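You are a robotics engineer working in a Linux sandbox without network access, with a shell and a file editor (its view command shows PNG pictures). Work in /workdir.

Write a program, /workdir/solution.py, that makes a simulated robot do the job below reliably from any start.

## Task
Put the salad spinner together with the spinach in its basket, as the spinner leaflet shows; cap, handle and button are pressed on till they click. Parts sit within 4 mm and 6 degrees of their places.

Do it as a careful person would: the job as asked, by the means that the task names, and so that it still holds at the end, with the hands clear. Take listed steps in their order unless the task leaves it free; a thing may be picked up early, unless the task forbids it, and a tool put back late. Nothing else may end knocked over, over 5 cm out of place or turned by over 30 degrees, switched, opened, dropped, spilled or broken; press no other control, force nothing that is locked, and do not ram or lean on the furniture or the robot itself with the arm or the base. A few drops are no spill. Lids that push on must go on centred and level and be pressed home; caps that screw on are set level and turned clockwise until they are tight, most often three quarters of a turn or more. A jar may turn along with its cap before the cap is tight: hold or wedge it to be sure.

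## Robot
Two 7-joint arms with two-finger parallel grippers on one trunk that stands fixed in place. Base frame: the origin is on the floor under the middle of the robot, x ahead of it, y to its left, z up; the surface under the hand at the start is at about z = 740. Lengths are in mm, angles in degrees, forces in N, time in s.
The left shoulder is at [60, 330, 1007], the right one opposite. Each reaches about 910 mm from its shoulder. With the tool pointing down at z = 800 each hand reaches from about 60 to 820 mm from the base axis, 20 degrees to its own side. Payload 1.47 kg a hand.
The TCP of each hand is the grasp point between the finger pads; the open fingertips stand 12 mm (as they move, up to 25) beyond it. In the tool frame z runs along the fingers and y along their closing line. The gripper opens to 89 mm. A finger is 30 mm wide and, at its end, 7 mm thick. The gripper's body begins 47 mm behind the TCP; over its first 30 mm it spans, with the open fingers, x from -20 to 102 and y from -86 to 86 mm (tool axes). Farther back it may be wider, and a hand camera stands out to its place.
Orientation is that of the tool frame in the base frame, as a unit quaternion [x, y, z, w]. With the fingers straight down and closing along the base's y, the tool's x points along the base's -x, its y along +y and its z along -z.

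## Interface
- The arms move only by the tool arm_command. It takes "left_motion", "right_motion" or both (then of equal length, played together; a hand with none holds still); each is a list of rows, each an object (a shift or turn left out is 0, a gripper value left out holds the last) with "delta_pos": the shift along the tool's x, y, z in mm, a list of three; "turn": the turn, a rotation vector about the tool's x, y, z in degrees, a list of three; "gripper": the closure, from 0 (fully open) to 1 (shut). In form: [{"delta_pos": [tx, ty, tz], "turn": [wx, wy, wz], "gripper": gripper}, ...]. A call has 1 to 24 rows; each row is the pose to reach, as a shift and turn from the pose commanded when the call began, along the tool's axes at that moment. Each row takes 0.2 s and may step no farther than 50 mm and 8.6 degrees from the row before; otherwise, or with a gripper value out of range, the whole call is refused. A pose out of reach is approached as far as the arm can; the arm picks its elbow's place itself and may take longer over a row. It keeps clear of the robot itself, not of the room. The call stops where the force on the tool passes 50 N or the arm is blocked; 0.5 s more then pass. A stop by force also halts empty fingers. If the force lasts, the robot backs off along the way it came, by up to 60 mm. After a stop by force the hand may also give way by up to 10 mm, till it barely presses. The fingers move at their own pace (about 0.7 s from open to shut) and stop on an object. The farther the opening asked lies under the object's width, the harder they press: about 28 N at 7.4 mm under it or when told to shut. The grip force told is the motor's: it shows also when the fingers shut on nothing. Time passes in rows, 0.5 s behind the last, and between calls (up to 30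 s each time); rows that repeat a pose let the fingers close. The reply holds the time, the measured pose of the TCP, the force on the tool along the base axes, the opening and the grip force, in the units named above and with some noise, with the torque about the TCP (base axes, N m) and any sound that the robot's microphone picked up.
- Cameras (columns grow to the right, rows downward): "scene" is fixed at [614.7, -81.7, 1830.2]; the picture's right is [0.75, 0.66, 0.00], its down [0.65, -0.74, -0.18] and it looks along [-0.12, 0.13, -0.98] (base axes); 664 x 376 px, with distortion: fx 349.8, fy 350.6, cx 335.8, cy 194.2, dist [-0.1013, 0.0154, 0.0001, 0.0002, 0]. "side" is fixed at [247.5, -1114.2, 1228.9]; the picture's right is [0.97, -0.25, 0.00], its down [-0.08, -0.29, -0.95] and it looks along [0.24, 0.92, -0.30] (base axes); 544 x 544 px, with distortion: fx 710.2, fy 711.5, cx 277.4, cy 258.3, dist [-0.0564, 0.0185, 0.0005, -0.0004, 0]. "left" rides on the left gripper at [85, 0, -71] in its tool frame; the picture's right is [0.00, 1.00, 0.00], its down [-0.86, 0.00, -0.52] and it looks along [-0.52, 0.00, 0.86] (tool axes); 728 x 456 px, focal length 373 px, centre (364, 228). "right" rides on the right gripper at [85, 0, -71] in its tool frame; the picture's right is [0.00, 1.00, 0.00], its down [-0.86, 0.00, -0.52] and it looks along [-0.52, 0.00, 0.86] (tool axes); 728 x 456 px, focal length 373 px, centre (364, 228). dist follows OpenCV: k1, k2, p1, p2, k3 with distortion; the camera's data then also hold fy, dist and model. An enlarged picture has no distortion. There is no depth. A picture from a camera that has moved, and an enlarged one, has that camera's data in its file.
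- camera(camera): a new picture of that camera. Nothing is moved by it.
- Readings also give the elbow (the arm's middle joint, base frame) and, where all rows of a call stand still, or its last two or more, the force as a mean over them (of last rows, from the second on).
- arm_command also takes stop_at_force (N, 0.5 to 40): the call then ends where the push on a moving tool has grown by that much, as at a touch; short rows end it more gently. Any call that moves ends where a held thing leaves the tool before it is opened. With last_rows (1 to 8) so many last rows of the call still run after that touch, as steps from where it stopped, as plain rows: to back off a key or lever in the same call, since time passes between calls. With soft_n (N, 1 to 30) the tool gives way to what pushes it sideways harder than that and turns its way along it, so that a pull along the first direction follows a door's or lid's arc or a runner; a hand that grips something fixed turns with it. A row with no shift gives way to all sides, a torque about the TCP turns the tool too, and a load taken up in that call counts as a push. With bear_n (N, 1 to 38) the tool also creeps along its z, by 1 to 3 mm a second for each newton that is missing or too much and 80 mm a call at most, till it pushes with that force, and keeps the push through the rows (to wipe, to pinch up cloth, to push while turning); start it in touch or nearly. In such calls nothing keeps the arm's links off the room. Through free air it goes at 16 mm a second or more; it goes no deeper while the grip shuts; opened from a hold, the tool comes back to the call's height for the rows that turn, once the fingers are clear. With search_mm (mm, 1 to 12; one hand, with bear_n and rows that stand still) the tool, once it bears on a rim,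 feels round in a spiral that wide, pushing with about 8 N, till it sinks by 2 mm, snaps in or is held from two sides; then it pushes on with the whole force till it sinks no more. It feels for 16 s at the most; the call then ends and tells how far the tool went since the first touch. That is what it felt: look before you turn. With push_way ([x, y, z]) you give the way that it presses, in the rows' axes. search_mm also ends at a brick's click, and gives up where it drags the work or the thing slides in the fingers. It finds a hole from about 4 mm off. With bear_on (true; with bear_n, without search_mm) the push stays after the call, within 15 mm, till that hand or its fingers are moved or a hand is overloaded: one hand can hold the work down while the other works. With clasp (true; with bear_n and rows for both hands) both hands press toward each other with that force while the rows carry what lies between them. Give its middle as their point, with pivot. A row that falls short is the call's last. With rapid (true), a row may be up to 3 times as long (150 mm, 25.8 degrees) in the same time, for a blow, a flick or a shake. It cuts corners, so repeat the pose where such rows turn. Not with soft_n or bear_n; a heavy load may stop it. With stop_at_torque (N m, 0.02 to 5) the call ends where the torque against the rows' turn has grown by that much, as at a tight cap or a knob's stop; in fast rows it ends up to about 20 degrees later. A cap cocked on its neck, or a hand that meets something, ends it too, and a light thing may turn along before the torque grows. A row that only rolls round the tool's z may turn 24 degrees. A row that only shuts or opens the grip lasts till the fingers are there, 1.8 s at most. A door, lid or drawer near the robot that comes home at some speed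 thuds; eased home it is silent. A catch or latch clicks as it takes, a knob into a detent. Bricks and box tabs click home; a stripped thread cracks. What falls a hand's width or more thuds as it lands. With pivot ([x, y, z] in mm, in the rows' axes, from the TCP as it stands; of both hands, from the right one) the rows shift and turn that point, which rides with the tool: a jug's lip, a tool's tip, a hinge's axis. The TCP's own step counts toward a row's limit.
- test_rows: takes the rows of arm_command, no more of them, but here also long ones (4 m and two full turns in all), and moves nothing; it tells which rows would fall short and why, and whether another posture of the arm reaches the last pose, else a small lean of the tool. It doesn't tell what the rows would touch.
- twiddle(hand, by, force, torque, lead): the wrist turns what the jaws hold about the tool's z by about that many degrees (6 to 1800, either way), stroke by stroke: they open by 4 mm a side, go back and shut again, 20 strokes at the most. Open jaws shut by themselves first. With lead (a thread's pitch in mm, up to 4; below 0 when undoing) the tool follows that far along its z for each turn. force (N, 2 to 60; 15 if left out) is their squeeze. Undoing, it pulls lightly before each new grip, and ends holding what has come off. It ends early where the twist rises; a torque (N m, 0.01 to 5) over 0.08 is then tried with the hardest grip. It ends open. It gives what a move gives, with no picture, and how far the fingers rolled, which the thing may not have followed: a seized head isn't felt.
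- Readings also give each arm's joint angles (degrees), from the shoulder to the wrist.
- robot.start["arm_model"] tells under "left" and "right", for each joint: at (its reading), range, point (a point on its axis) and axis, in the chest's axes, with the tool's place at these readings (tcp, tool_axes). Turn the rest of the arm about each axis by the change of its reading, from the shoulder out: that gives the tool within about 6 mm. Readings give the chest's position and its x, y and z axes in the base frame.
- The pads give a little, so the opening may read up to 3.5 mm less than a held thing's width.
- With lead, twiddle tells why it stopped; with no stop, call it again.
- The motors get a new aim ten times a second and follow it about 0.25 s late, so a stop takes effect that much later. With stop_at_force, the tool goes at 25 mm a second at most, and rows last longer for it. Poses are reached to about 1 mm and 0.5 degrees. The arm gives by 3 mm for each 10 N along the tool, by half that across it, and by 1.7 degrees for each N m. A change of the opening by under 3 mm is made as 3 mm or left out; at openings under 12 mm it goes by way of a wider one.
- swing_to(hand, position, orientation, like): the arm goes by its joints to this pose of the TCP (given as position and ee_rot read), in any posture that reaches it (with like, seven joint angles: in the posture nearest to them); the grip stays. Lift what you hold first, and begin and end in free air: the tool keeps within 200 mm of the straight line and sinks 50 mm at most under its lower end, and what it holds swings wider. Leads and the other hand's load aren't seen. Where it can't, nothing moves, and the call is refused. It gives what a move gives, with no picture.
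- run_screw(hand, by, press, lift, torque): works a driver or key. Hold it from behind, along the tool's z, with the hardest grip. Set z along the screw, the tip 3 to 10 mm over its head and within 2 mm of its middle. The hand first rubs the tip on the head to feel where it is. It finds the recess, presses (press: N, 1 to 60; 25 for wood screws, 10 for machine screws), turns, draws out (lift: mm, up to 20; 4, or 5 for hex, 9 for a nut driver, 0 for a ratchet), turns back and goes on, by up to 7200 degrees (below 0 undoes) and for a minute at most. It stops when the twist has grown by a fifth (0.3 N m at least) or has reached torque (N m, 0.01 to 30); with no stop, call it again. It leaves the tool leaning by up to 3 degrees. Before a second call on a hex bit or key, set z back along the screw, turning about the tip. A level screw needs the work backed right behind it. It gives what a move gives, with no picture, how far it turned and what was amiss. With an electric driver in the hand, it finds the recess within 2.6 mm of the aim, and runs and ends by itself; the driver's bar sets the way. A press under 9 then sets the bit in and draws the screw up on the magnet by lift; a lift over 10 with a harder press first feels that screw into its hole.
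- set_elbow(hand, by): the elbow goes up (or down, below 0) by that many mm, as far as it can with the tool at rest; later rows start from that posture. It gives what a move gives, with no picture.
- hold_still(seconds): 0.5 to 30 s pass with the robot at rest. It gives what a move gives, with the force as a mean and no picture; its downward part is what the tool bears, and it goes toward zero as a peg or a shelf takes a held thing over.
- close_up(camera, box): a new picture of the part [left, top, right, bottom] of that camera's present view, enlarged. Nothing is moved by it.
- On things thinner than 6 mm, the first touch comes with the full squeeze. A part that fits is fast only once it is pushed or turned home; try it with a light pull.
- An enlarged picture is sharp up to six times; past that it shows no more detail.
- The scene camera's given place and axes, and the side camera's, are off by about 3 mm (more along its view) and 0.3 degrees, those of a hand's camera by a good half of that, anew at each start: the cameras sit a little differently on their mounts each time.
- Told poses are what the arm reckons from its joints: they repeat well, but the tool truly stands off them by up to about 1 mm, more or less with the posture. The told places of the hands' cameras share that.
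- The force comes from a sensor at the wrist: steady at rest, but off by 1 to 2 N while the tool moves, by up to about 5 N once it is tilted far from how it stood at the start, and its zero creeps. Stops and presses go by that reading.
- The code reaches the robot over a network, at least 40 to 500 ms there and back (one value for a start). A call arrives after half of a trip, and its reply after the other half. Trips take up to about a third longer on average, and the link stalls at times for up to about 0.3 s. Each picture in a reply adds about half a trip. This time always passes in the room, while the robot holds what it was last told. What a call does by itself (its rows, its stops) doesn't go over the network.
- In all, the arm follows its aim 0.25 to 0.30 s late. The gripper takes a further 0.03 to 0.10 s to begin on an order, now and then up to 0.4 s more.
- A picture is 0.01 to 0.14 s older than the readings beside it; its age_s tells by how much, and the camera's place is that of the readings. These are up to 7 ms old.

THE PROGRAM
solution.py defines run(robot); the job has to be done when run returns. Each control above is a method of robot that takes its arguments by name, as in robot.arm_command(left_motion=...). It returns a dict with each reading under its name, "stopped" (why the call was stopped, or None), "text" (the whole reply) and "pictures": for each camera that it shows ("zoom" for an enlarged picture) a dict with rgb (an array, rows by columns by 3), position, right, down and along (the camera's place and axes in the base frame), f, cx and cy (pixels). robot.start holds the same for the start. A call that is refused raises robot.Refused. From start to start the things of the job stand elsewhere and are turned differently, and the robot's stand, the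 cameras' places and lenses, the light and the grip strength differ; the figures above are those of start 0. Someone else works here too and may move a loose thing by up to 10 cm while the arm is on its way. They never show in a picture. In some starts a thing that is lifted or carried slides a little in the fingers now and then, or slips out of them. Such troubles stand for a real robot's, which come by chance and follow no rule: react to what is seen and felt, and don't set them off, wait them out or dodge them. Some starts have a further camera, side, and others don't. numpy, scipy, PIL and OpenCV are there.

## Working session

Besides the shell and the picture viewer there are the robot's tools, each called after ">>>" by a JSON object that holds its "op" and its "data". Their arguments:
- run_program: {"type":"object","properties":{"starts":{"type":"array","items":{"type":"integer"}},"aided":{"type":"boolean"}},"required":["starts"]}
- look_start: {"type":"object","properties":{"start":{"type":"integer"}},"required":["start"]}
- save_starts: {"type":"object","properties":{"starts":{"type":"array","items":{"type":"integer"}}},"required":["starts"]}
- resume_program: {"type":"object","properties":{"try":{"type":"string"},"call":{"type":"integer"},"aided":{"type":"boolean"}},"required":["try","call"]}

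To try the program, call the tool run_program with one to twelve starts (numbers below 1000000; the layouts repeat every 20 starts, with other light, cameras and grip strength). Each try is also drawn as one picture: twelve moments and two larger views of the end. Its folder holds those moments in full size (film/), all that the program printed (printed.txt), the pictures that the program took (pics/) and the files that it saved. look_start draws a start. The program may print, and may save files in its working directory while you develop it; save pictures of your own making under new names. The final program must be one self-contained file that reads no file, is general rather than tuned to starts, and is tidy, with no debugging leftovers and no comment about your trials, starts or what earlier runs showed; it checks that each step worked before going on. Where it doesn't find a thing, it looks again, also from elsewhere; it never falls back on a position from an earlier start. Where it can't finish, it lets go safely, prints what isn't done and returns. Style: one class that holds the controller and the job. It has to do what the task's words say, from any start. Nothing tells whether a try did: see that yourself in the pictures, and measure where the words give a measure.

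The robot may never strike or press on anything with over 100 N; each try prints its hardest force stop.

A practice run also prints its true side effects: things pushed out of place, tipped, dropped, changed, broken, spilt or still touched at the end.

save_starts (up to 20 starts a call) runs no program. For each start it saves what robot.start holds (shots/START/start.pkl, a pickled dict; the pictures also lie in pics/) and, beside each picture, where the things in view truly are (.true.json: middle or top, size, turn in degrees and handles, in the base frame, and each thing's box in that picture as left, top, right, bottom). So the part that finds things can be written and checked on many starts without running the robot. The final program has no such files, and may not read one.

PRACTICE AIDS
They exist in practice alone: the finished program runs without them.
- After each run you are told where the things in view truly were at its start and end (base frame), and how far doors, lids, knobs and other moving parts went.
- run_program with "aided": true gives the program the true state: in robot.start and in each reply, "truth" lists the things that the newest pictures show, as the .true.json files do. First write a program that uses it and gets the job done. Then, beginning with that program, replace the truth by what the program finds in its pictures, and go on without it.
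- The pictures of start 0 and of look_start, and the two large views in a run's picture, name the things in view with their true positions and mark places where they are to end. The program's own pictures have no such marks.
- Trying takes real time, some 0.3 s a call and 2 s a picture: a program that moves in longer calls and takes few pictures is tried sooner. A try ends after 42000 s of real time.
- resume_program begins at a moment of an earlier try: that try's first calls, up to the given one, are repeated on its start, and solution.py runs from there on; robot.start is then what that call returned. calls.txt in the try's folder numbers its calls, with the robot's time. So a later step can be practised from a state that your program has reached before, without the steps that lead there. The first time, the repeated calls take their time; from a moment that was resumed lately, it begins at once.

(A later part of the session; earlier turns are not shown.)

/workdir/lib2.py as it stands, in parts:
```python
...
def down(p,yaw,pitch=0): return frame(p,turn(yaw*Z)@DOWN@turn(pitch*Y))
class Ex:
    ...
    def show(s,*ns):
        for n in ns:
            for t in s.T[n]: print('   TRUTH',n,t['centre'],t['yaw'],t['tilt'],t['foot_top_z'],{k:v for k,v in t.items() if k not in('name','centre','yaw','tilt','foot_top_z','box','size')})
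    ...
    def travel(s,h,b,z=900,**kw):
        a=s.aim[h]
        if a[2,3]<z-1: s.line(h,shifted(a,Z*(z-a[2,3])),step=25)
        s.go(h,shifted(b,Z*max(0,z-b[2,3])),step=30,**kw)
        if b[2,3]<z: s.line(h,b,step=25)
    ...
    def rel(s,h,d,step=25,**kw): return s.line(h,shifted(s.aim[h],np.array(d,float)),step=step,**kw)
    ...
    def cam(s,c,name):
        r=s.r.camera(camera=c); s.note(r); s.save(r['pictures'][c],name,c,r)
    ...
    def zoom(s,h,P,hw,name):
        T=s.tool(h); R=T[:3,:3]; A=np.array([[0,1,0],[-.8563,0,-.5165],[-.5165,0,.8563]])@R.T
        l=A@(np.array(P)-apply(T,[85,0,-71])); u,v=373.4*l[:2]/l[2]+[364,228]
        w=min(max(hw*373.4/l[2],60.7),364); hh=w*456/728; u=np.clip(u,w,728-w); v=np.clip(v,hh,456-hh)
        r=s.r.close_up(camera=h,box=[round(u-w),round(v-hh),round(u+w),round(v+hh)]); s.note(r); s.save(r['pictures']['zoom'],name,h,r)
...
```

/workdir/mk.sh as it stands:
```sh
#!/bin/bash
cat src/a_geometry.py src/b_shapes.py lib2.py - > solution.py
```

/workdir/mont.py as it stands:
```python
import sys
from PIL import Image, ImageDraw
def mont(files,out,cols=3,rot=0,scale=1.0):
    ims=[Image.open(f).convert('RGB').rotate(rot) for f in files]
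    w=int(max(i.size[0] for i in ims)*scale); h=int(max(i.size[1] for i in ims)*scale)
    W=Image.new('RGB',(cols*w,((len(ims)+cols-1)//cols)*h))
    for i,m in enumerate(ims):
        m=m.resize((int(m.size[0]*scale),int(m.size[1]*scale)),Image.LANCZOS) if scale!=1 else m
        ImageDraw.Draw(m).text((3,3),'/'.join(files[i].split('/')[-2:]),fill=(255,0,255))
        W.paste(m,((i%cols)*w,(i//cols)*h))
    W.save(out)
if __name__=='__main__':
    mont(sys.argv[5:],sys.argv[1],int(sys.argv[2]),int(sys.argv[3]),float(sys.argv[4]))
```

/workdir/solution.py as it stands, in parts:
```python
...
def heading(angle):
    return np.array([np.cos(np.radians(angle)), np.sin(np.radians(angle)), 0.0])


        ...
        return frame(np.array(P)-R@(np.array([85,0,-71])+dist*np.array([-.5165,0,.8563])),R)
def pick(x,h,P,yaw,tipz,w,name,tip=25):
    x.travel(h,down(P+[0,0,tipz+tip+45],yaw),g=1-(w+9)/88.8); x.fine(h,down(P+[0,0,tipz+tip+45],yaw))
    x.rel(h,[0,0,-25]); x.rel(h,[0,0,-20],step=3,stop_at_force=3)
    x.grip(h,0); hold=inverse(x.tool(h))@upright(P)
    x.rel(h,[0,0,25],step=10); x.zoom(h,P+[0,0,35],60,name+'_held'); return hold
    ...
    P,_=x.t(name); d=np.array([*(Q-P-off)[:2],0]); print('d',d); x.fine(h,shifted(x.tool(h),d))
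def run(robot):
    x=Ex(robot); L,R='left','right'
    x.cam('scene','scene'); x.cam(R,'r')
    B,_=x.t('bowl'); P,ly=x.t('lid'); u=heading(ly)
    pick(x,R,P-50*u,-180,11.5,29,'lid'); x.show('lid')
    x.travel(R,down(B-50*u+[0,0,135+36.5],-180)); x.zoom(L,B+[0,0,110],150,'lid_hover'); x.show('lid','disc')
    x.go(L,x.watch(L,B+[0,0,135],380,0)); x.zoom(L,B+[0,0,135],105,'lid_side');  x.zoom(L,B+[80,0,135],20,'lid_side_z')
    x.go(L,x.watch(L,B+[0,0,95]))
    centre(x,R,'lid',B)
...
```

>>> {"op": "resume_program", "data": {"try": "010_start2", "call": 118, "aided": true}}

```text
start 2: the program ran to its end; ended at 349 s after 104 calls; force stops 0; side effects: none; picture: runs/011_start2/film.png
truly, at the start (base frame, mm): spinner bowl middle [498.0, 76.0, 788.0], turned 101.0 degrees; spinner basket middle [564.0, 298.0, 780.0], turned -90.0 degrees; bunch of fresh spinach middle [680.0, 473.0, 760.0], turned -104.0 degrees; bunch of fresh spinach middle [547.0, 424.0, 764.0], turned 104.0 degrees; bunch of fresh spinach middle [442.0, 260.0, 764.0], turned 158.0 degrees; drive disc middle [430.0, 402.0, 765.0], turned -90.0 degrees; spinner lid middle [551.0, -148.0, 760.0], turned -90.0 degrees; small gear middle [494.0, -296.0, 752.0], turned -99.0 degrees; crank wheel middle [381.0, -141.0, 757.0], turned 79.0 degrees; axle cap middle [542.0, -271.0, 751.0], turned -23.0 degrees; crank handle middle [359.0, -228.0, 755.0], turned 93.0 degrees; brake button middle [417.0, -257.0, 759.0], turned -34.0 degrees; grey tray middle [498.0, -190.0, 745.0], turned -90.0 degrees; grey tray middle [498.0, 350.0, 745.0], turned -90.0 degrees
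truly, at the end (base frame, mm): spinner bowl middle [499.0, 76.0, 788.0], turned 101.0 degrees; spinner basket middle [499.0, 76.0, 784.0], turned -120.0 degrees; bunch of fresh spinach middle [524.0, 91.0, 771.0], turned -143.0 degrees; bunch of fresh spinach middle [466.0, 95.0, 771.0], turned -177.0 degrees; bunch of fresh spinach middle [497.0, 38.0, 771.0], turned -4.0 degrees; drive disc middle [499.0, 77.0, 835.0], turned -92.0 degrees; spinner lid middle [499.0, 77.0, 846.0], turned -90.0 degrees; small gear middle [499.0, 77.0, 847.0], turned -92.0 degrees; crank wheel middle [499.0, 35.0, 853.0], turned -90.0 degrees; axle cap middle [499.0, 35.0, 862.0], turned -23.0 degrees; crank handle middle [357.0, -228.0, 755.0], turned 148.0 degrees; brake button middle [417.0, -257.0, 759.0], turned -34.0 degrees; grey tray middle [498.0, -190.0, 745.0], turned -90.0 degrees; spinner leaflet middle [782.0, 34.0, 873.0], turned -92.0 degrees; grey tray middle [504.0, 354.0, 745.0], turned -92.0 degrees
905.5] F [0.4, 0.0, 0.4] o 18.6 28.5 J 70 26 -36 98 17 62 -62 
r [498.   35.5 895.8] -> [497.1, 35.3, 895.6] F [0.2, 0.3, 0.3] o 18.6 27.9 J 71 28 -38 98 19 61 -63 
r [498.   35.5 875.8] -> [497.6, 35.0, 882.5] F [0.3, -0.3, 0.7] o 18.6 27.6 J 71 28 -37 99 20 59 -63 ["stopped in row 9 (right hand): the force on the tool changed by as much as was asked; the commanded pose now lies on the row's line, as far along as t"]
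   TRUTH cap [498.0, 35.0, 862.0] -23.0 0 [854.0, 869.0] {}
r [497.6  35.  870.5] -> [497.7, 35.0, 882.5] F [0.4, -0.2, 0.8] o 18.6 28.2 J 71 28 -37 99 19 59 -63 ["stopped in row 5 (right hand): the force on the tool changed by as much as was asked; the commanded pose now lies on the row's line, as far along as t"]
   TRUTH cap [498.0, 35.0, 862.0] -23.0 0 [854.0, 869.0] {}
   TRUTH lid [498.0, 77.0, 846.0] -90.0 0 [829.0, 862.0] {}
r [497.7  35.  870.5] -> [497.9, 35.1, 882.5] F [-0.2, -0.7, 0.8] o 18.6 28.2 J 70 28 -36 99 19 59 -63 ["stopped in row 8 (right hand): the force on the tool changed by as much as was asked; the commanded pose now lies on the row's line, as far along as t"]
   TRUTH cap [498.0, 35.0, 862.0] -23.0 0 [854.0, 869.0] {}
   TRUTH lid [498.0, 77.0, 846.0] -90.0 0 [829.0, 862.0] {}
r [497.9  35.1 870.5] -> [498.0, 35.1, 882.5] F [-0.1, -0.5, 1.0] o 18.6 28.5 J 70 28 -36 99 19 58 -63 ["stopped in row 11 (right hand): the force on the tool changed by as much as was asked; the commanded pose now lies on the row's line, as far along as "]
   TRUTH cap [498.0, 35.0, 862.0] -23.0 0 [854.0, 869.0] {}
   TRUTH lid [498.0, 77.0, 846.0] -90.0 0 [829.0, 862.0] {}
r [498.   35.1 870.5] -> [498.3, 35.1, 882.3] F [-0.3, -0.1, 1.4] o 18.6 27.5 J 70 28 -36 99 19 58 -63 ["stopped in row 12 (right hand): the force on the tool changed by as much as was asked; the commanded pose now lies on the row's line, as far along as "]
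   TRUTH cap [499.0, 35.0, 862.0] -23.0 0 [854.0, 869.0] {}
   TRUTH lid [499.0, 77.0, 846.0] -90.0 0 [829.0, 862.0] {}
r [498.3  35.1 882.3] -> [497.5, 35.3, 881.3] F [0.7, 0.2, 0.0] o 28.5 0.0 J 70 28 -36 100 19 58 -63 
r [498.3  35.1 922.3] -> [497.0, 35.2, 921.9] F [0.4, 0.2, 0.4] o 28.5 0.0 J 70 25 -36 96 16 64 -61 
   TRUTH cap [499.0, 35.0, 862.0] -23.0 0 [854.0, 869.0] {}
   TRUTH wheel [499.0, 35.0, 853.0] -90.0 0 [839.0, 866.0] {}
   TRUTH gear [499.0, 77.0, 847.0] -92.0 0 [839.0, 855.0] {}
   TRUTH disc [499.0, 77.0, 835.0] -92.0 0 [814.0, 857.0] {}
   TRUTH lid [499.0, 77.0, 846.0] -90.0 0 [829.0, 862.0] {}
```

```bash
cd /workdir && R=runs/011_start2; cut -c1-170 $R/printed.txt | head -140; python3 mont.py v.png 4 0 0.66 $R/[0-9][0-9]_{lid,gear,wheel}*.png $R/*cap_h*.png $R/*cap_done.png $(ls $R/*cap_in.png | head -1)
```

```text
r [551. -98. 900.] -> [551.2, -98.0, 899.9] F [0.2, 0.2, 0.5] o 38.0 0.1 J 62 23 -42 105 18 59 13 
r [551.  -98.  825.5] -> [550.4, -98.7, 825.2] F [0.4, 0.6, 0.0] o 38.0 0.1 J 59 29 -37 109 23 50 10 
r [551.6 -97.3 825.8] -> [551.6, -97.9, 825.5] F [0.2, 0.4, 0.6] o 38.0 0.1 J 59 29 -37 109 23 50 10 
r [551.  -97.4 825.8] -> [551.6, -97.9, 825.5] F [0.3, 0.3, 0.3] o 38.0 0.0 J 59 29 -37 109 23 50 10 
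r [550.4 -97.5 825.8] -> [550.2, -97.3, 825.9] F [0.0, 0.2, 0.1] o 38.0 0.1 J 59 29 -37 109 23 50 10 
r [550.4 -97.5 800.8] -> [550.1, -97.7, 800.4] F [0.2, 0.2, 0.6] o 38.0 0.1 J 59 32 -37 110 26 47 8 
r [550.4 -97.5 780.8] -> [550.3, -97.6, 780.6] F [0.3, 0.3, 0.3] o 38.0 0.0 J 58 34 -35 110 28 45 6 
r [550.4 -97.5 780.8] -> [550.4, -97.6, 780.9] F [0.3, 0.6, 0.6] o 28.1 28.2 J 58 34 -35 110 28 45 6 
r [550.4 -97.5 805.8] -> [550.4, -98.0, 806.2] F [0.2, 0.3, -0.8] o 28.1 27.7 J 59 32 -37 110 26 48 8 
   TRUTH lid [551.0, -149.0, 786.0] -90.0 0 [769.0, 802.0] {}
r [550.4 -97.5 900. ] -> [549.5, -97.5, 900.1] F [0.5, 0.0, -0.7] o 28.1 27.9 J 62 22 -41 105 17 59 14 
r [498.  126.  911.5] -> [498.4, 126.4, 911.8] F [0.2, 0.1, -0.9] o 28.1 28.0 J 70 40 -34 77 22 71 34 
   TRUTH lid [499.0, 75.0, 892.0] -90.0 0 [875.0, 908.0] {}
   TRUTH disc [498.0, 76.0, 835.0] -92.0 0 [814.0, 857.0] {}
l [498.  351.4 910.6] -> [497.5, 352.3, 911.3] F [0.1, -0.4, 0.9] o 20.1 0.2 J 15 26 -49 114 61 100 32 
l [ 498.   338.5 1062.2] -> [498.5, 338.6, 1063.0] F [0.1, -0.4, 0.4] o 20.1 0.0 J 39 -9 -49 110 17 80 77 
d [-1.  1.  0.]
r [497.  127.  911.5] -> [496.9, 127.0, 911.5] F [0.4, 0.1, -0.9] o 28.1 27.7 J 70 40 -34 77 22 70 34 
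r [497.4 127.3 911.6] -> [498.0, 127.3, 911.9] F [0.0, 0.3, -0.6] o 28.1 27.8 J 70 40 -34 76 22 71 34 
r [496.7 127.3 911.3] -> [496.8, 126.9, 911.7] F [0.5, 0.2, -0.8] o 28.1 28.0 J 70 39 -34 77 22 71 34 
r [496.7 127.3 891.3] -> [496.9, 126.8, 891.2] F [0.3, 0.1, -0.8] o 28.1 28.2 J 70 40 -34 79 23 68 34 
r [496.7 127.3 856.3] -> [497.1, 127.8, 866.2] F [0.3, 0.5, 0.3] o 28.1 27.8 J 69 42 -33 80 24 65 33 ["stopped in row 16 (right hand): the force on the tool changed by as
   TRUTH lid [498.0, 77.0, 846.0] -90.0 0 [829.0, 862.0] {}
   TRUTH disc [498.0, 76.0, 835.0] -92.0 0 [814.0, 857.0] {}
   TRUTH basket [498.0, 76.0, 784.0] -120.0 0 [748.0, 820.0] {}
   TRUTH bowl [498.0, 76.0, 788.0] 101.0 0 [740.0, 835.0] {}
r [497.1 127.8 866.2] -> [497.0, 127.8, 866.2] F [0.4, 0.3, 0.1] o 38.4 0.1 J 69 42 -33 80 24 65 33 
r [497.1 127.8 936.2] -> [497.3, 126.4, 936.4] F [0.5, 0.4, 0.2] o 38.4 0.0 J 69 38 -33 74 21 74 35 
   TRUTH lid [498.0, 77.0, 846.0] -90.0 0 [829.0, 862.0] {}
   TRUTH disc [498.0, 76.0, 835.0] -92.0 0 [814.0, 857.0] {}
   TRUTH basket [498.0, 76.0, 784.0] -120.0 0 [748.0, 820.0] {}
   TRUTH bowl [498.0, 76.0, 788.0] 101.0 0 [740.0, 835.0] {}
r [ 494. -296.  900.] -> [493.2, -296.5, 900.3] F [0.6, 0.4, 0.2] o 33.1 0.1 J 49 -3 -44 131 -3 51 -74 
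r [ 494. -296.  820.] -> [493.1, -297.1, 819.6] F [-0.1, 0.4, 0.2] o 33.1 0.0 J 52 10 -47 135 12 38 -85 
r [ 494.9 -294.9  820.4] -> [494.4, -295.1, 820.9] F [0.4, 0.3, 0.4] o 33.1 0.1 J 52 10 -47 135 12 38 -85 
r [ 494.5 -295.8  819.5] -> [493.5, -296.5, 819.7] F [0.5, 0.5, 0.4] o 33.1 0.0 J 52 10 -47 135 12 38 -85 
r [ 495.  -295.3  819.8] -> [493.6, -296.4, 819.8] F [0.4, 0.5, 0.3] o 33.1 0.1 J 52 10 -47 135 12 38 -85 
r [ 495.  -295.3  794.8] -> [494.1, -296.0, 794.1] F [0.3, -0.1, 0.1] o 33.1 0.1 J 49 15 -43 136 18 35 -90 
r [ 495.  -295.3  774.8] -> [494.5, -296.0, 775.1] F [0.6, 0.2, 0.3] o 33.1 0.1 J 46 18 -40 136 22 32 -92 
r [ 495.  -295.3  774.8] -> [494.3, -296.0, 775.0] F [0.7, -0.1, 0.2] o 23.2 27.4 J 46 18 -40 136 22 32 -92 
r [ 495.  -295.3  799.8] -> [493.9, -296.1, 800.1] F [0.2, 0.4, 0.3] o 23.2 27.6 J 49 14 -44 136 16 35 -88 
   TRUTH gear [494.0, -296.0, 777.0] -99.0 0 [769.0, 785.0] {}
r [ 495.  -295.3  900. ] -> [494.1, -296.4, 900.6] F [0.6, 0.2, 0.1] o 23.2 27.7 J 52 -2 -47 130 -2 51 -75 
r [498.  76. 903.] -> [496.9, 76.0, 902.5] F [0.3, 0.2, 0.0] o 23.2 27.9 J 67 30 -30 91 16 63 -55 
   TRUTH gear [497.0, 76.0, 879.0] -92.0 0 [871.0, 887.0] {}
   TRUTH disc [498.0, 76.0, 835.0] -92.0 0 [814.0, 857.0] {}
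d [1. 0. 0.]
r [499.  76. 903.] -> [498.3, 75.0, 902.6] F [0.2, 0.2, 0.1] o 23.2 27.8 J 66 31 -30 90 16 63 -56 
r [498.6  77.  902.9] -> [497.8, 75.9, 902.5] F [0.7, 0.1, 0.4] o 23.2 27.7 J 66 31 -30 90 16 63 -55 
r [498.6  77.  892.9] -> [498.1, 76.2, 893.1] F [0.6, 0.3, 0.5] o 23.2 28.5 J 66 31 -29 91 17 62 -56 
r [498.6  77.  862.9] -> [498.8, 76.5, 870.5] F [0.1, 0.0, 0.9] o 23.2 27.8 J 66 33 -28 92 17 59 -56 ["stopped in row 14 (right hand): the force on the tool changed by as
   TRUTH gear [499.0, 77.0, 847.0] -92.0 0 [839.0, 855.0] {}
   TRUTH disc [499.0, 76.0, 835.0] -92.0 0 [814.0, 857.0] {}
r [498.8  76.5 870.5] -> [497.9, 76.0, 870.5] F [0.4, 0.2, 0.4] o 33.1 0.1 J 66 33 -28 93 17 59 -56 
r [498.8  76.5 920.5] -> [498.2, 76.1, 921.0] F [0.4, 0.5, 0.2] o 33.1 0.0 J 65 29 -29 89 15 66 -54 
   TRUTH gear [499.0, 77.0, 847.0] -92.0 0 [839.0, 855.0] {}
   TRUTH disc [499.0, 76.0, 835.0] -92.0 0 [814.0, 857.0] {}
   TRUTH lid [498.0, 77.0, 846.0] -90.0 0 [829.0, 862.0] {}
r [403.9 -87.9 903.4] -> [402.4, -87.4, 904.3] F [0.5, 0.3, 0.1] o 16.0 0.1 J 91 -8 -54 133 -9 52 112 
r [ 384.9 -120.7  900. ] -> [384.0, -120.4, 900.7] F [0.1, 0.0, 0.0] o 16.0 0.1 J 80 -16 -46 140 -14 52 145 
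r [ 384.9 -120.7  829. ] -> [383.9, -121.3, 830.1] F [0.3, 0.3, -0.1] o 16.0 0.2 J 85 -4 -53 145 -5 38 138 
r [ 386.  -120.2  827.9] -> [384.6, -121.0, 828.6] F [0.3, 0.1, 0.1] o 16.0 0.1 J 85 -3 -53 145 -4 37 137 
r [ 386.3 -119.9  828.3] -> [385.4, -120.5, 828.6] F [0.3, 0.4, 0.1] o 16.0 0.0 J 85 -3 -53 145 -4 37 137 
r [ 385.9 -120.1  828.7] -> [385.2, -119.5, 829.7] F [0.6, 0.3, 0.2] o 16.0 0.1 J 85 -3 -53 145 -4 38 137 
r [ 385.9 -120.1  803.7] -> [385.1, -120.7, 804.4] F [0.2, 0.3, 0.1] o 16.0 0.1 J 86 3 -52 146 4 33 130 
r [ 385.9 -120.1  783.7] -> [385.0, -120.3, 784.0] F [0.5, 0.3, 0.1] o 16.0 0.2 J 84 8 -49 146 13 30 125 
r [ 385.9 -120.1  783.7] -> [385.0, -120.4, 784.1] F [0.1, 0.2, 0.3] o 6.8 28.3 J 84 8 -49 146 13 30 125 
r [ 385.9 -120.1  808.7] -> [384.8, -120.2, 809.9] F [0.1, 0.2, 0.0] o 6.8 27.7 J 85 2 -52 146 2 34 132 
   TRUTH wheel [381.0, -141.0, 783.0] 79.0 0 [770.0, 797.0] {}
r [ 385.9 -120.1  900. ] -> [385.0, -120.4, 900.8] F [0.5, 0.5, 0.0] o 6.8 27.1 J 83 -16 -49 140 -15 52 146 
r [479.3  -8.5 914.5] -> [478.5, -8.8, 914.6] F [0.5, -0.1, 0.0] o 6.8 27.8 J 79 19 -46 108 16 60 -32 
r [498.   13.9 917.4] -> [497.6, 13.9, 916.9] F [0.5, 0.6, -0.3] o 6.8 27.0 J 70 23 -38 100 16 62 -62 
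   TRUTH wheel [497.0, 33.0, 891.0] -90.0 1 [877.0, 905.0] {}
   TRUTH lid [498.0, 77.0, 846.0] -90.0 0 [829.0, 862.0] {}
d [1.  1.5 0. ]
r [499.   15.4 917.4] -> [498.5, 15.3, 917.6] F [0.5, 0.5, -0.2] o 6.8 27.6 J 72 24 -40 100 17 63 -63 
r [499.1  15.5 916.7] -> [498.4, 15.2, 917.5] F [0.5, 0.4, 0.0] o 6.8 27.7 J 72 24 -39 100 17 63 -63 
r [499.3  15.7 916.1] -> [498.1, 15.1, 916.1] F [0.6, 0.2, 0.0] o 6.8 27.6 J 72 24 -39 100 17 63 -63 
r [499.3  15.7 906.1] -> [498.5, 15.2, 906.4] F [0.6, 0.4, 0.0] o 6.8 27.8 J 71 25 -39 100 18 61 -63 
r [499.3  15.7 874.1] -> [499.2, 15.5, 879.3] F [0.5, 0.5, 0.5] o 6.8 27.8 J 70 27 -37 102 19 57 -64 ["stopped in row 16 (right hand): the force on the tool changed by as
   TRUTH wheel [499.0, 35.0, 853.0] -90.0 0 [839.0, 866.0] {}
   TRUTH gear [499.0, 77.0, 847.0] -92.0 0 [839.0, 855.0] {}
r [499.2  15.5 879.3] -> [498.2, 15.2, 879.3] F [0.3, 0.2, 0.3] o 17.9 0.1 J 70 26 -37 103 19 57 -64 
r [499.2  15.5 929.3] -> [498.1, 15.0, 929.0] F [0.6, 0.6, -0.2] o 17.9 0.1 J 71 23 -38 99 16 64 -62 
   TRUTH wheel [499.0, 35.0, 853.0] -90.0 0 [839.0, 866.0] {}
   TRUTH gear [499.0, 77.0, 847.0] -92.0 0 [839.0, 855.0] {}
   TRUTH disc [499.0, 76.0, 835.0] -92.0 0 [814.0, 857.0] {}
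   TRUTH lid [499.0, 77.0, 846.0] -90.0 0 [829.0, 862.0] {}
r [ 542. -271.  900.] -> [542.2, -271.3, 900.6] F [0.4, 0.2, 0.2] o 28.1 0.0 J 53 11 -48 119 10 54 -91 
r [ 542. -271.  817.] -> [542.3, -271.8, 816.8] F [0.5, 0.3, 0.1] o 28.1 0.0 J 50 22 -44 123 22 43 -99 
r [ 541.7 -270.2  817.2] -> [542.7, -270.5, 818.3] F [0.1, -0.1, 0.0] o 28.1 0.1 J 50 22 -44 123 22 43 -99 
r [ 541.  -270.7  815.9] -> [542.0, -271.0, 817.1] F [0.5, 0.5, 0.2] o 28.1 0.0 J 50 22 -44 123 22 43 -99 
r [ 541.  -270.7  790.9] -> [541.3, -270.8, 792.1] F [0.2, 0.5, 0.2] o 28.1 0.0 J 47 25 -41 124 25 40 -101 
r [ 541.  -270.7  770.9] -> [541.6, -270.9, 771.7] F [0.4, 0.2, 0.3] o 28.1 0.1 J 46 28 -40 124 29 38 -104 
r [ 541.  -270.7  770.9] -> [541.6, -270.7, 772.1] F [0.6, 0.2, 0.9] o 18.6 28.0 J 47 28 -40 124 29 38 -103 
r [ 541.  -270.7  795.9] -> [540.9, -270.9, 796.3] F [0.3, 0.2, 0.0] o 18.6 27.7 J 49 24 -43 124 25 40 -100 
   TRUTH cap [541.0, -271.0, 776.0] -23.0 0 [769.0, 784.0] {}
r [ 541.  -270.7  900. ] -> [541.3, -270.3, 900.5] F [0.0, 0.4, -0.2] o 18.6 27.8 J 54 11 -49 120 10 54 -90 
r [498.   34.5 905.4] -> [496.9, 34.7, 905.7] F [0.3, 0.1, 0.2] o 18.6 27.9 J 70 26 -36 98 17 62 -62 
   TRUTH cap [497.0, 34.0, 885.0] -23.0 0 [877.0, 892.0] {}
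   TRUTH lid [499.0, 77.0, 846.0] -90.0 0 [829.0, 862.0] {}
d [1.  0.5 0. ]
r [499.   35.  905.4] -> [498.9, 34.7, 905.3] F [0.2, 0.4, 0.2] o 18.6 28.1 J 70 27 -36 97 18 62 -62 
r [498.   35.5 905.8] -> [497.6, 35.2, 905.5] F [0.4, 0.0, 0.4] o 18.6 28.5 J 70 26 -36 98 17 62 -62 
r [498.   35.5 895.8] -> [497.1, 35.3, 895.6] F [0.2, 0.3, 0.3] o 18.6 27.9 J 71 28 -38 98 19 61 -63 
r [498.   35.5 875.8] -> [497.6, 35.0, 882.5] F [0.3, -0.3, 0.7] o 18.6 27.6 J 71 28 -37 99 20 59 -63 ["stopped in row 9 (right hand): the force on the tool changed by as
   TRUTH cap [498.0, 35.0, 862.0] -23.0 0 [854.0, 869.0] {}
r [497.6  35.  870.5] -> [497.7, 35.0, 882.5] F [0.4, -0.2, 0.8] o 18.6 28.2 J 71 28 -37 99 19 59 -63 ["stopped in row 5 (right hand): the force on the tool changed by as
   TRUTH cap [498.0, 35.0, 862.0] -23.0 0 [854.0, 869.0] {}
   TRUTH lid [498.0, 77.0, 846.0] -90.0 0 [829.0, 862.0] {}
r [497.7  35.  870.5] -> [497.9, 35.1, 882.5] F [-0.2, -0.7, 0.8] o 18.6 28.2 J 70 28 -36 99 19 59 -63 ["stopped in row 8 (right hand): the force on the tool changed by a
   TRUTH cap [498.0, 35.0, 862.0] -23.0 0 [854.0, 869.0] {}
   TRUTH lid [498.0, 77.0, 846.0] -90.0 0 [829.0, 862.0] {}
r [497.9  35.1 870.5] -> [498.0, 35.1, 882.5] F [-0.1, -0.5, 1.0] o 18.6 28.5 J 70 28 -36 99 19 58 -63 ["stopped in row 11 (right hand): the force on the tool changed by 
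   TRUTH cap [498.0, 35.0, 862.0] -23.0 0 [854.0, 869.0] {}
   TRUTH lid [498.0, 77.0, 846.0] -90.0 0 [829.0, 862.0] {}
r [498.   35.1 870.5] -> [498.3, 35.1, 882.3] F [-0.3, -0.1, 1.4] o 18.6 27.5 J 70 28 -36 99 19 58 -63 ["stopped in row 12 (right hand): the force on the tool changed by 
   TRUTH cap [499.0, 35.0, 862.0] -23.0 0 [854.0, 869.0] {}
   TRUTH lid [499.0, 77.0, 846.0] -90.0 0 [829.0, 862.0] {}
r [498.3  35.1 882.3] -> [497.5, 35.3, 881.3] F [0.7, 0.2, 0.0] o 28.5 0.0 J 70 28 -36 100 19 58 -63 
r [498.3  35.1 922.3] -> [497.0, 35.2, 921.9] F [0.4, 0.2, 0.4] o 28.5 0.0 J 70 25 -36 96 16 64 -61 
   TRUTH cap [499.0, 35.0, 862.0] -23.0 0 [854.0, 869.0] {}
   TRUTH wheel [499.0, 35.0, 853.0] -90.0 0 [839.0, 866.0] {}
   TRUTH gear [499.0, 77.0, 847.0] -92.0 0 [839.0, 855.0] {}
   TRUTH disc [499.0, 77.0, 835.0] -92.0 0 [814.0, 857.0] {}
   TRUTH lid [499.0, 77.0, 846.0] -90.0 0 [829.0, 862.0] {}
```

View /workdir/v.png

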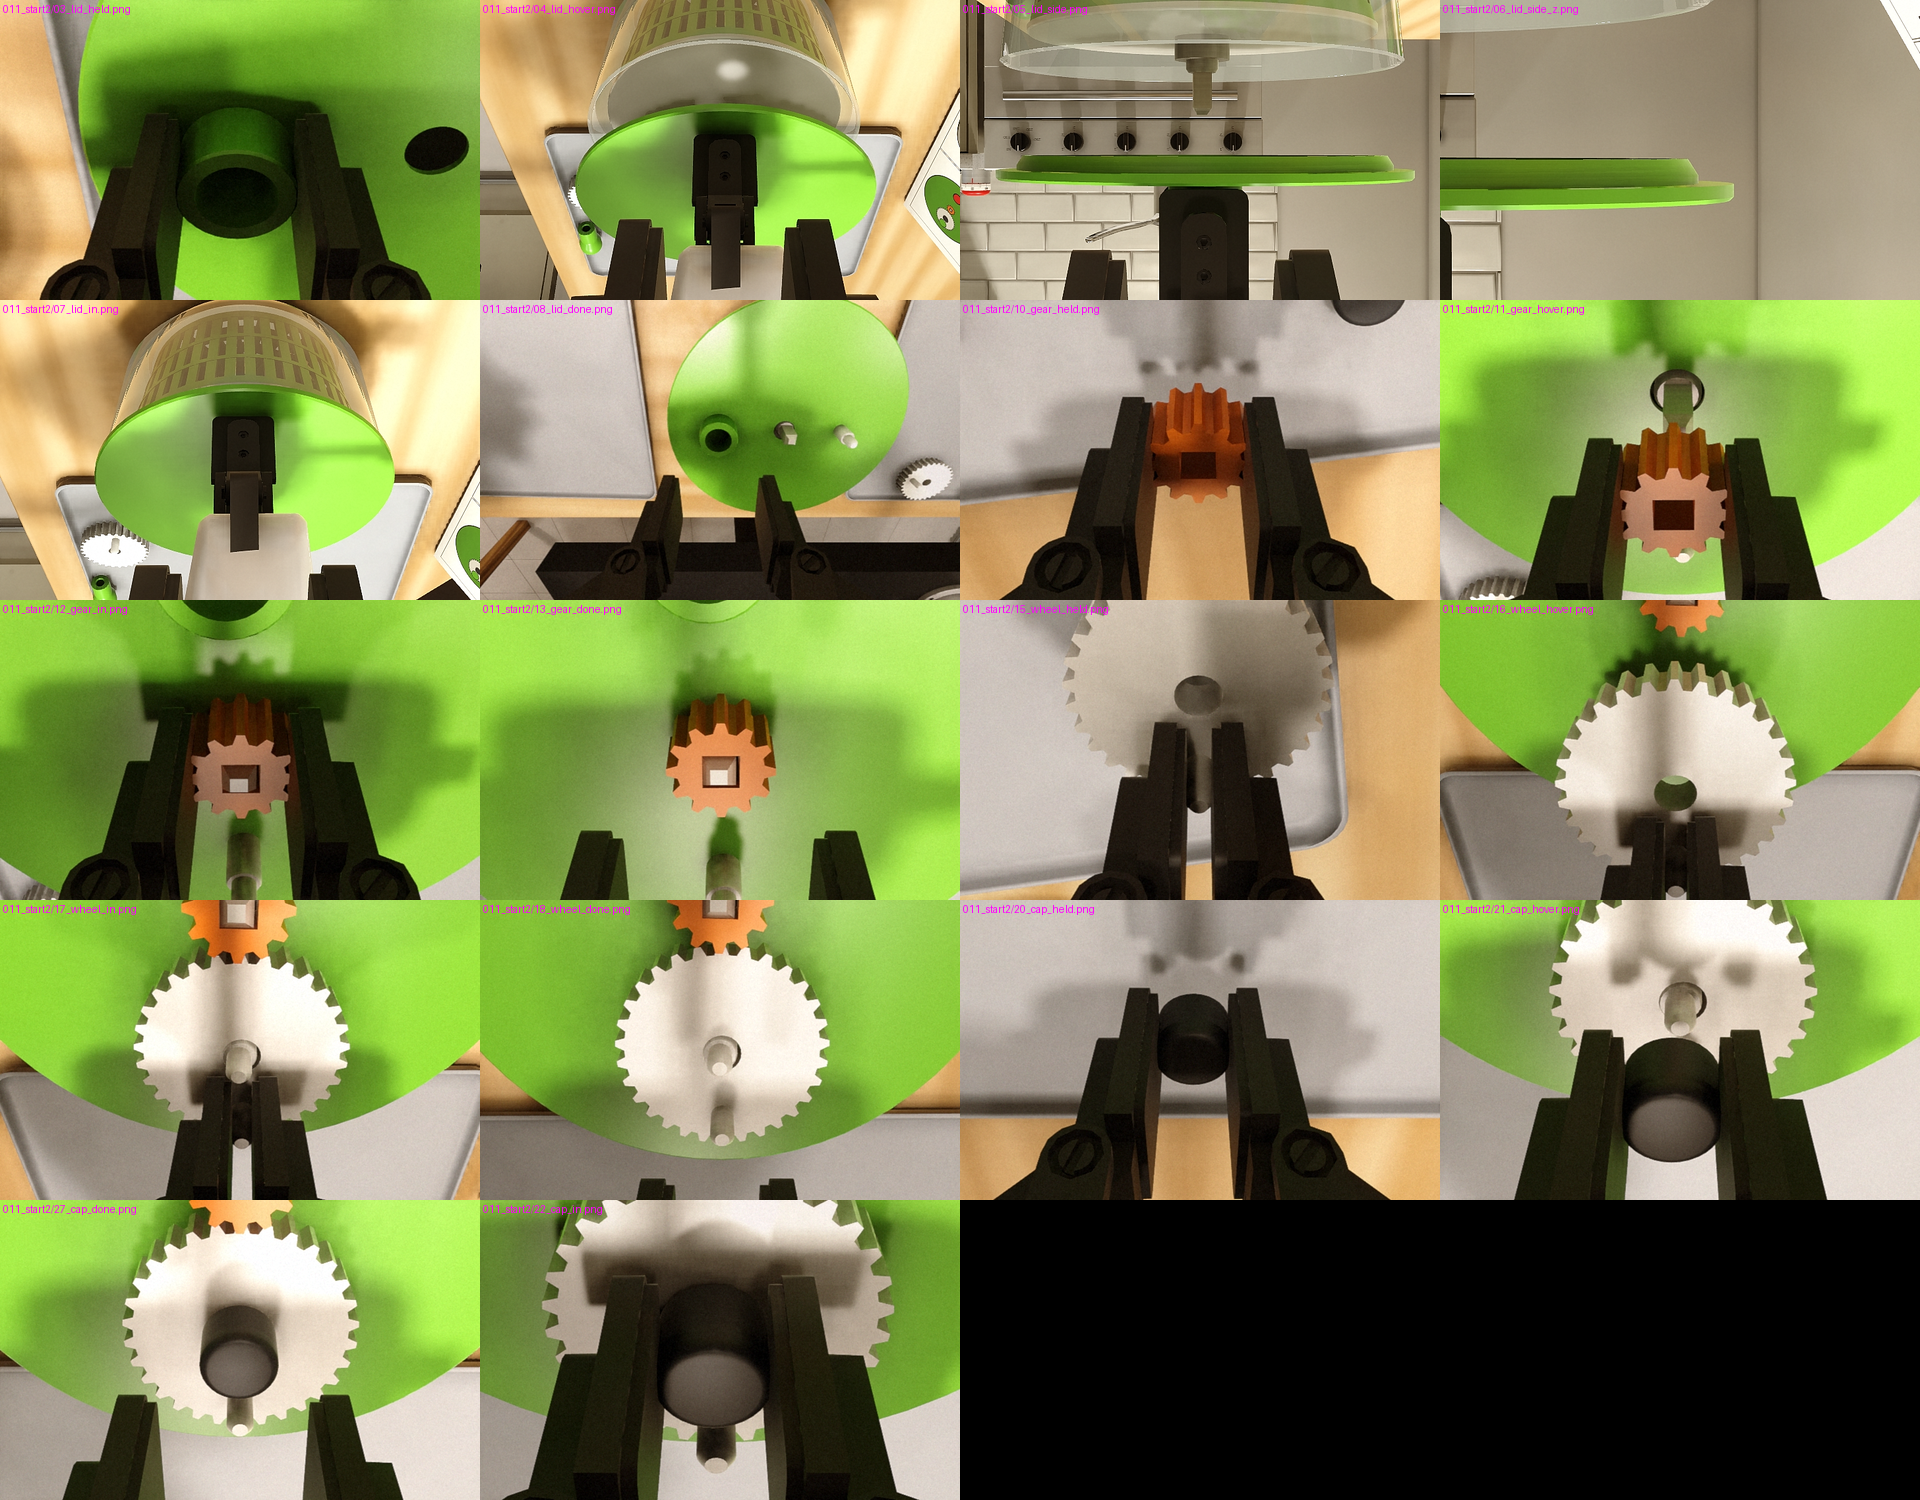

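```bash
cd /workdir && tail -1 runs/011_start2/calls.txt; grep -c . runs/011_start2/calls.txt; python3 - <<'E'
s=open('solution.py').read()
a=s.index("def pick("); b=s.index("def run(")
open('lib2.py','a').write(s[a:b])
E
./mk.sh <<'E'
def press(x,h,P,yaw,name):
    x.travel(h,down(P+[0,0,25+15],yaw),z=P[2]+50,g=1)
    x.rel(h,[0,0,-20],step=2,stop_at_force=3)
    for f in (8,14,20,26,32,38):
        x.rel(h,[0,0,-20],step=1.5,stop_at_force=f); x.zoom(h,P,40,name+'_press'); x.show(name)
    x.rel(h,[0,0,30])
def run(robot):
    x=Ex(robot); L,R='left','right'
    x.cam('scene','scene'); x.cam(R,'r')
    C,ly=x.t('lid'); u=heading(ly); A=C+42.5*u
    press(x,R,A+[0,0,40],-90,'cap')
    # handle
    t=x.T['handle'][0]; P=np.array(t['centre']); x.show('handle')
    x.travel(R,down(P+[0,0,90],-90),g=1-31/88.8); x.zoom(R,P,40,'handle'); x.show('handle')
    x.hold=x.r.hold_still(seconds=10); x.zoom(R,P,40,'handle'); x.show('handle')
E
```

```text
222 348.5 s close_up
222
```

>>> {"op": "resume_program", "data": {"try": "011_start2", "call": 222, "aided": true}}

```text
start 2: the program ran to its end; ended at 399 s after 24 calls; force stops 0; side effects: none; picture: runs/012_start2/film.png
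truly, at the start (base frame, mm): spinner bowl middle [498.0, 76.0, 788.0], turned 101.0 degrees; spinner basket middle [564.0, 298.0, 780.0], turned -90.0 degrees; bunch of fresh spinach middle [680.0, 473.0, 760.0], turned -104.0 degrees; bunch of fresh spinach middle [547.0, 424.0, 764.0], turned 104.0 degrees; bunch of fresh spinach middle [442.0, 260.0, 764.0], turned 158.0 degrees; drive disc middle [430.0, 402.0, 765.0], turned -90.0 degrees; spinner lid middle [551.0, -148.0, 760.0], turned -90.0 degrees; small gear middle [494.0, -296.0, 752.0], turned -99.0 degrees; crank wheel middle [381.0, -141.0, 757.0], turned 79.0 degrees; axle cap middle [542.0, -271.0, 751.0], turned -23.0 degrees; crank handle middle [359.0, -228.0, 755.0], turned 93.0 degrees; brake button middle [417.0, -257.0, 759.0], turned -34.0 degrees; grey tray middle [498.0, -190.0, 745.0], turned -90.0 degrees; grey tray middle [498.0, 350.0, 745.0], turned -90.0 degrees
truly, at the end (base frame, mm): spinner bowl middle [498.0, 76.0, 788.0], turned 101.0 degrees; spinner basket middle [498.0, 76.0, 784.0], turned -120.0 degrees; bunch of fresh spinach middle [466.0, 94.0, 771.0], turned -177.0 degrees; bunch of fresh spinach middle [497.0, 38.0, 771.0], turned -4.0 degrees; drive disc middle [498.0, 76.0, 835.0], turned -92.0 degrees; spinner lid middle [561.0, -146.0, 760.0], turned -92.0 degrees; small gear middle [497.0, -295.0, 752.0], turned -99.0 degrees; crank wheel middle [384.0, -140.0, 757.0], turned 79.0 degrees; axle cap middle [545.0, -270.0, 751.0], turned -23.0 degrees; crank handle middle [366.0, -226.0, 755.0], turned 24.0 degrees; brake button middle [420.0, -256.0, 759.0], turned -34.0 degrees; grey tray middle [501.0, -189.0, 745.0], turned -90.0 degrees; grey tray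 middle [504.0, 354.0, 745.0], turned -92.0 degrees
 ] -> [550.1, -190.2, 804.1] F [0.2, 0.4, 0.3] o 0.0 22.3 J 46 24 -32 118 19 42 -87 
r [ 550.  -190.5  784. ] -> [550.0, -190.2, 801.5] F [0.6, 0.4, 0.6] o 0.0 22.3 J 46 25 -31 118 19 42 -87 ["stopped in row 7 (right hand): the force on the tool changed by as much as was asked; the commanded pose now lies on the row's line, as far along as t"]
   TRUTH cap [542.0, -271.0, 751.0] -23.0 0 [744.0, 759.0] {}
r [ 550.  -190.2  781.5] -> [550.7, -190.1, 801.3] F [-0.1, 0.2, 1.3] o 0.0 21.9 J 46 25 -31 118 19 42 -87 ["stopped in row 7 (right hand): the force on the tool changed by as much as was asked; the commanded pose now lies on the row's line, as far along as t"]
   TRUTH cap [542.0, -271.0, 751.0] -23.0 0 [744.0, 759.0] {}
r [ 550.7 -190.1  781.3] -> [551.8, -189.9, 801.3] F [0.2, -0.1, 1.5] o 0.0 22.8 J 45 25 -31 118 19 42 -87 ["stopped in row 9 (right hand): the force on the tool changed by as much as was asked; the commanded pose now lies on the row's line, as far along as t"]
   TRUTH cap [542.0, -271.0, 751.0] -23.0 0 [744.0, 759.0] {}
r [ 551.8 -189.9  781.3] -> [553.2, -189.9, 801.5] F [-0.5, 0.3, 2.9] o 0.0 22.8 J 45 24 -30 118 19 41 -87 ["stopped in row 12 (right hand): the force on the tool changed by as much as was asked; the commanded pose now lies on the row's line, as far along as "]
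   TRUTH cap [542.0, -271.0, 751.0] -23.0 0 [744.0, 759.0] {}
r [ 553.2 -189.9  781.5] -> [557.4, -189.1, 801.4] F [-0.2, -0.2, 2.1] o 0.0 22.1 J 44 25 -29 118 19 40 -87 ["stopped in row 14 (right hand): the force on the tool changed by as much as was asked; the commanded pose now lies on the row's line, as far along as "]
   TRUTH cap [542.0, -271.0, 751.0] -23.0 0 [744.0, 759.0] {}
r [ 557.4 -189.1  781.4] -> [563.1, -187.4, 800.8] F [-10.3, -1.9, 36.7] o 0.0 21.9 J 43 25 -29 118 20 39 -88 
   TRUTH cap [545.0, -270.0, 751.0] -23.0 0 [744.0, 759.0] {}
r [ 557.4 -189.1  811.4] -> [558.1, -188.9, 810.0] F [0.5, -0.2, 0.0] o 0.0 23.2 J 44 24 -29 118 18 41 -86 
   TRUTH handle [366.0, -226.0, 755.0] 24.0 82 [737.0, 772.0] {}
r [ 557.4 -189.1  900. ] -> [558.1, -189.2, 899.1] F [0.4, 0.1, 0.4] o 0.0 22.9 J 46 14 -32 114 10 53 -81 
r [ 366. -226.  900.] -> [366.1, -225.9, 899.1] F [0.2, 0.4, 0.2] o 30.8 0.0 J 47 -27 -28 152 -15 53 -59 
r [ 366. -226.  845.] -> [366.8, -225.8, 844.2] F [0.5, 0.2, 0.2] o 30.8 0.1 J 48 -19 -30 156 -14 41 -60 
   TRUTH handle [366.0, -226.0, 755.0] 24.0 82 [737.0, 772.0] {}
   TRUTH handle [366.0, -226.0, 755.0] 24.0 82 [737.0, 772.0] {}
```

View /workdir/runs/012_start2/film.png

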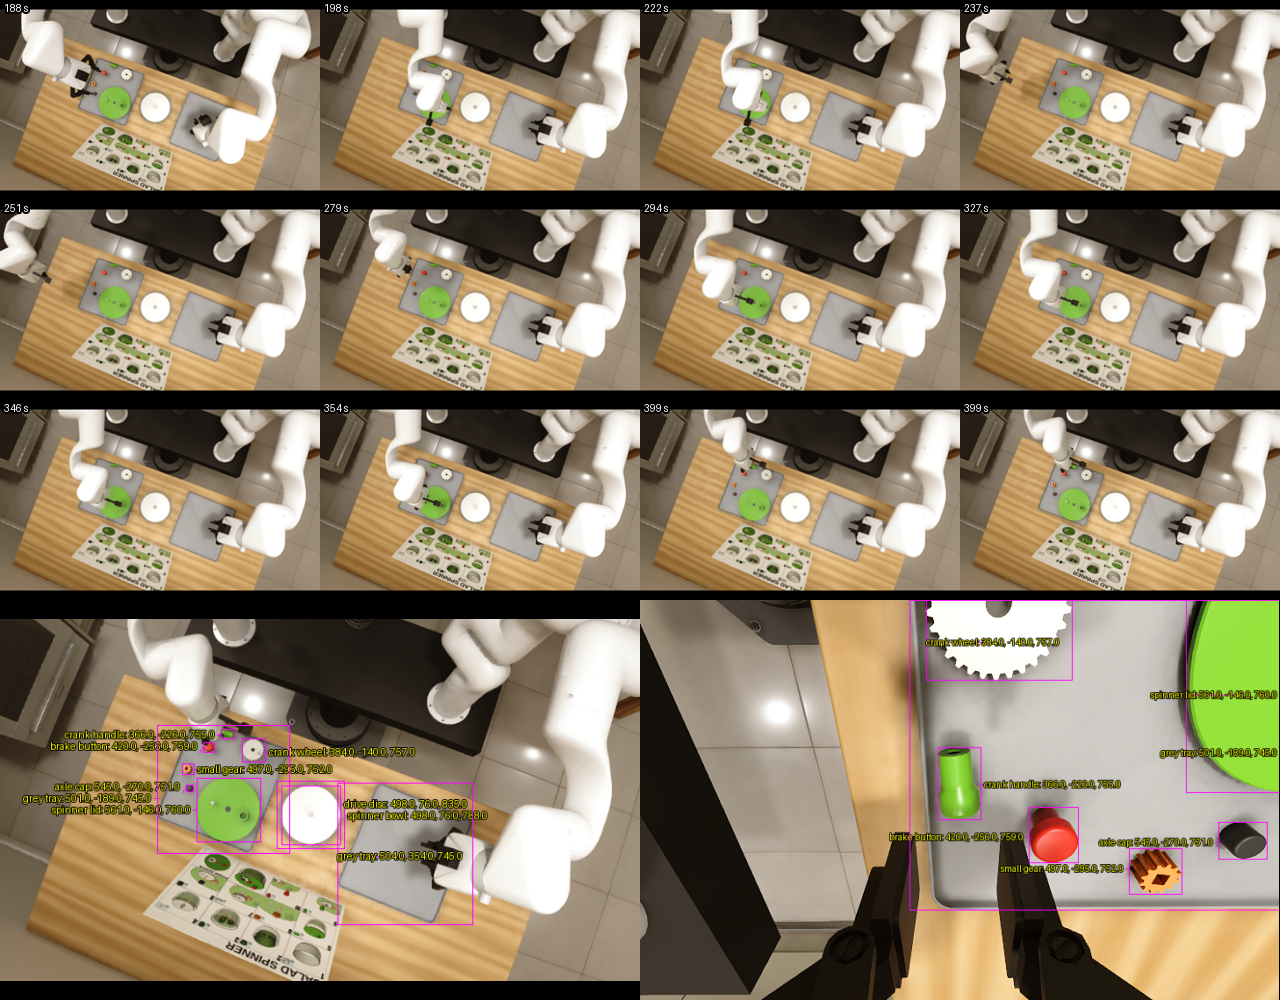

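```bash
cd /workdir && sed -n '110,128p' runs/011_start2/calls.txt; sed -n '116,124p;218,228p' runs/012_start2/calls.txt; head -8 runs/012_start2/printed.txt | cut -c1-200; ls runs/012_start2 runs/011_start2 | head -60
```

```text
110 173.6 s arm_command
111 176.7 s arm_command
112 177.0 s close_up
113 178.5 s arm_command
114 180.2 s arm_command
115 180.6 s camera
116 181.8 s arm_command
117 187.5 s arm_command
118 190.4 s arm_command
119 190.8 s camera
120 191.3 s camera
121 195.4 s arm_command
122 197.1 s arm_command
123 198.3 s arm_command
124 199.7 s arm_command
125 200.9 s arm_command
126 202.2 s arm_command
127 204.5 s arm_command
128 206.0 s arm_command
116 181.8 s arm_command
117 187.5 s arm_command
118 190.4 s arm_command
119 190.8 s camera
120 191.3 s camera
121 195.4 s arm_command
122 197.1 s arm_command
123 198.3 s arm_command
124 199.7 s arm_command
218 349.4 s arm_command
219 349.7 s close_up
220 351.4 s arm_command
221 352.8 s arm_command
222 353.1 s close_up
223 353.6 s camera
224 354.2 s camera
225 356.0 s arm_command
226 357.1 s arm_command
227 360.0 s arm_command
228 362.2 s arm_command
r [ 550.  -190.5  834. ] -> [550.3, -190.0, 833.8] F [0.1, 0.1, 0.4] o 0.0 23.0 J 46 20 -32 118 15 46 -84 
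r [ 550.  -190.5  824. ] -> [549.8, -190.5, 824.2] F [0.2, 0.5, 0.3] o 0.0 23.1 J 48 22 -33 118 17 45 -86 
r [ 550.  -190.5  804. ] -> [550.1, -190.2, 804.1] F [0.2, 0.4, 0.3] o 0.0 22.3 J 46 24 -32 118 19 42 -87 
r [ 550.  -190.5  784. ] -> [550.0, -190.2, 801.5] F [0.6, 0.4, 0.6] o 0.0 22.3 J 46 25 -31 118 19 42 -87 ["stopped in row 7 (right hand): the force on the tool changed by as much as was asked; the co
   TRUTH cap [542.0, -271.0, 751.0] -23.0 0 [744.0, 759.0] {}
r [ 550.  -190.2  781.5] -> [550.7, -190.1, 801.3] F [-0.1, 0.2, 1.3] o 0.0 21.9 J 46 25 -31 118 19 42 -87 ["stopped in row 7 (right hand): the force on the tool changed by as much as was asked; the c
   TRUTH cap [542.0, -271.0, 751.0] -23.0 0 [744.0, 759.0] {}
r [ 550.7 -190.1  781.3] -> [551.8, -189.9, 801.3] F [0.2, -0.1, 1.5] o 0.0 22.8 J 45 25 -31 118 19 42 -87 ["stopped in row 9 (right hand): the force on the tool changed by as much as was asked; the c
runs/011_start2:
01_scene.pkl
01_scene.png
02_r.pkl
02_r.png
03_lid_held.pkl
03_lid_held.png
04_lid_hover.pkl
04_lid_hover.png
05_lid_side.pkl
05_lid_side.png
06_lid_side_z.pkl
06_lid_side_z.png
07_lid_in.pkl
07_lid_in.png
08_lid_done.pkl
08_lid_done.png
09_scene.pkl
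09_scene.png
10_gear_held.pkl
10_gear_held.png
11_gear_hover.pkl
11_gear_hover.png
12_gear_in.pkl
12_gear_in.png
13_gear_done.pkl
13_gear_done.png
14_scene.pkl
14_scene.png
15_wheel_held.pkl
15_wheel_held.png
16_wheel_hover.pkl
16_wheel_hover.png
17_wheel_in.pkl
17_wheel_in.png
18_wheel_done.pkl
18_wheel_done.png
19_scene.pkl
19_scene.png
20_cap_held.pkl
20_cap_held.png
21_cap_hover.pkl
21_cap_hover.png
22_cap_in.pkl
22_cap_in.png
23_cap_in.pkl
23_cap_in.png
24_cap_in.pkl
24_cap_in.png
25_cap_in.pkl
25_cap_in.png
26_cap_in.pkl
26_cap_in.png
27_cap_done.pkl
27_cap_done.png
calls.txt
film
film.png
pics
printed.txt
```

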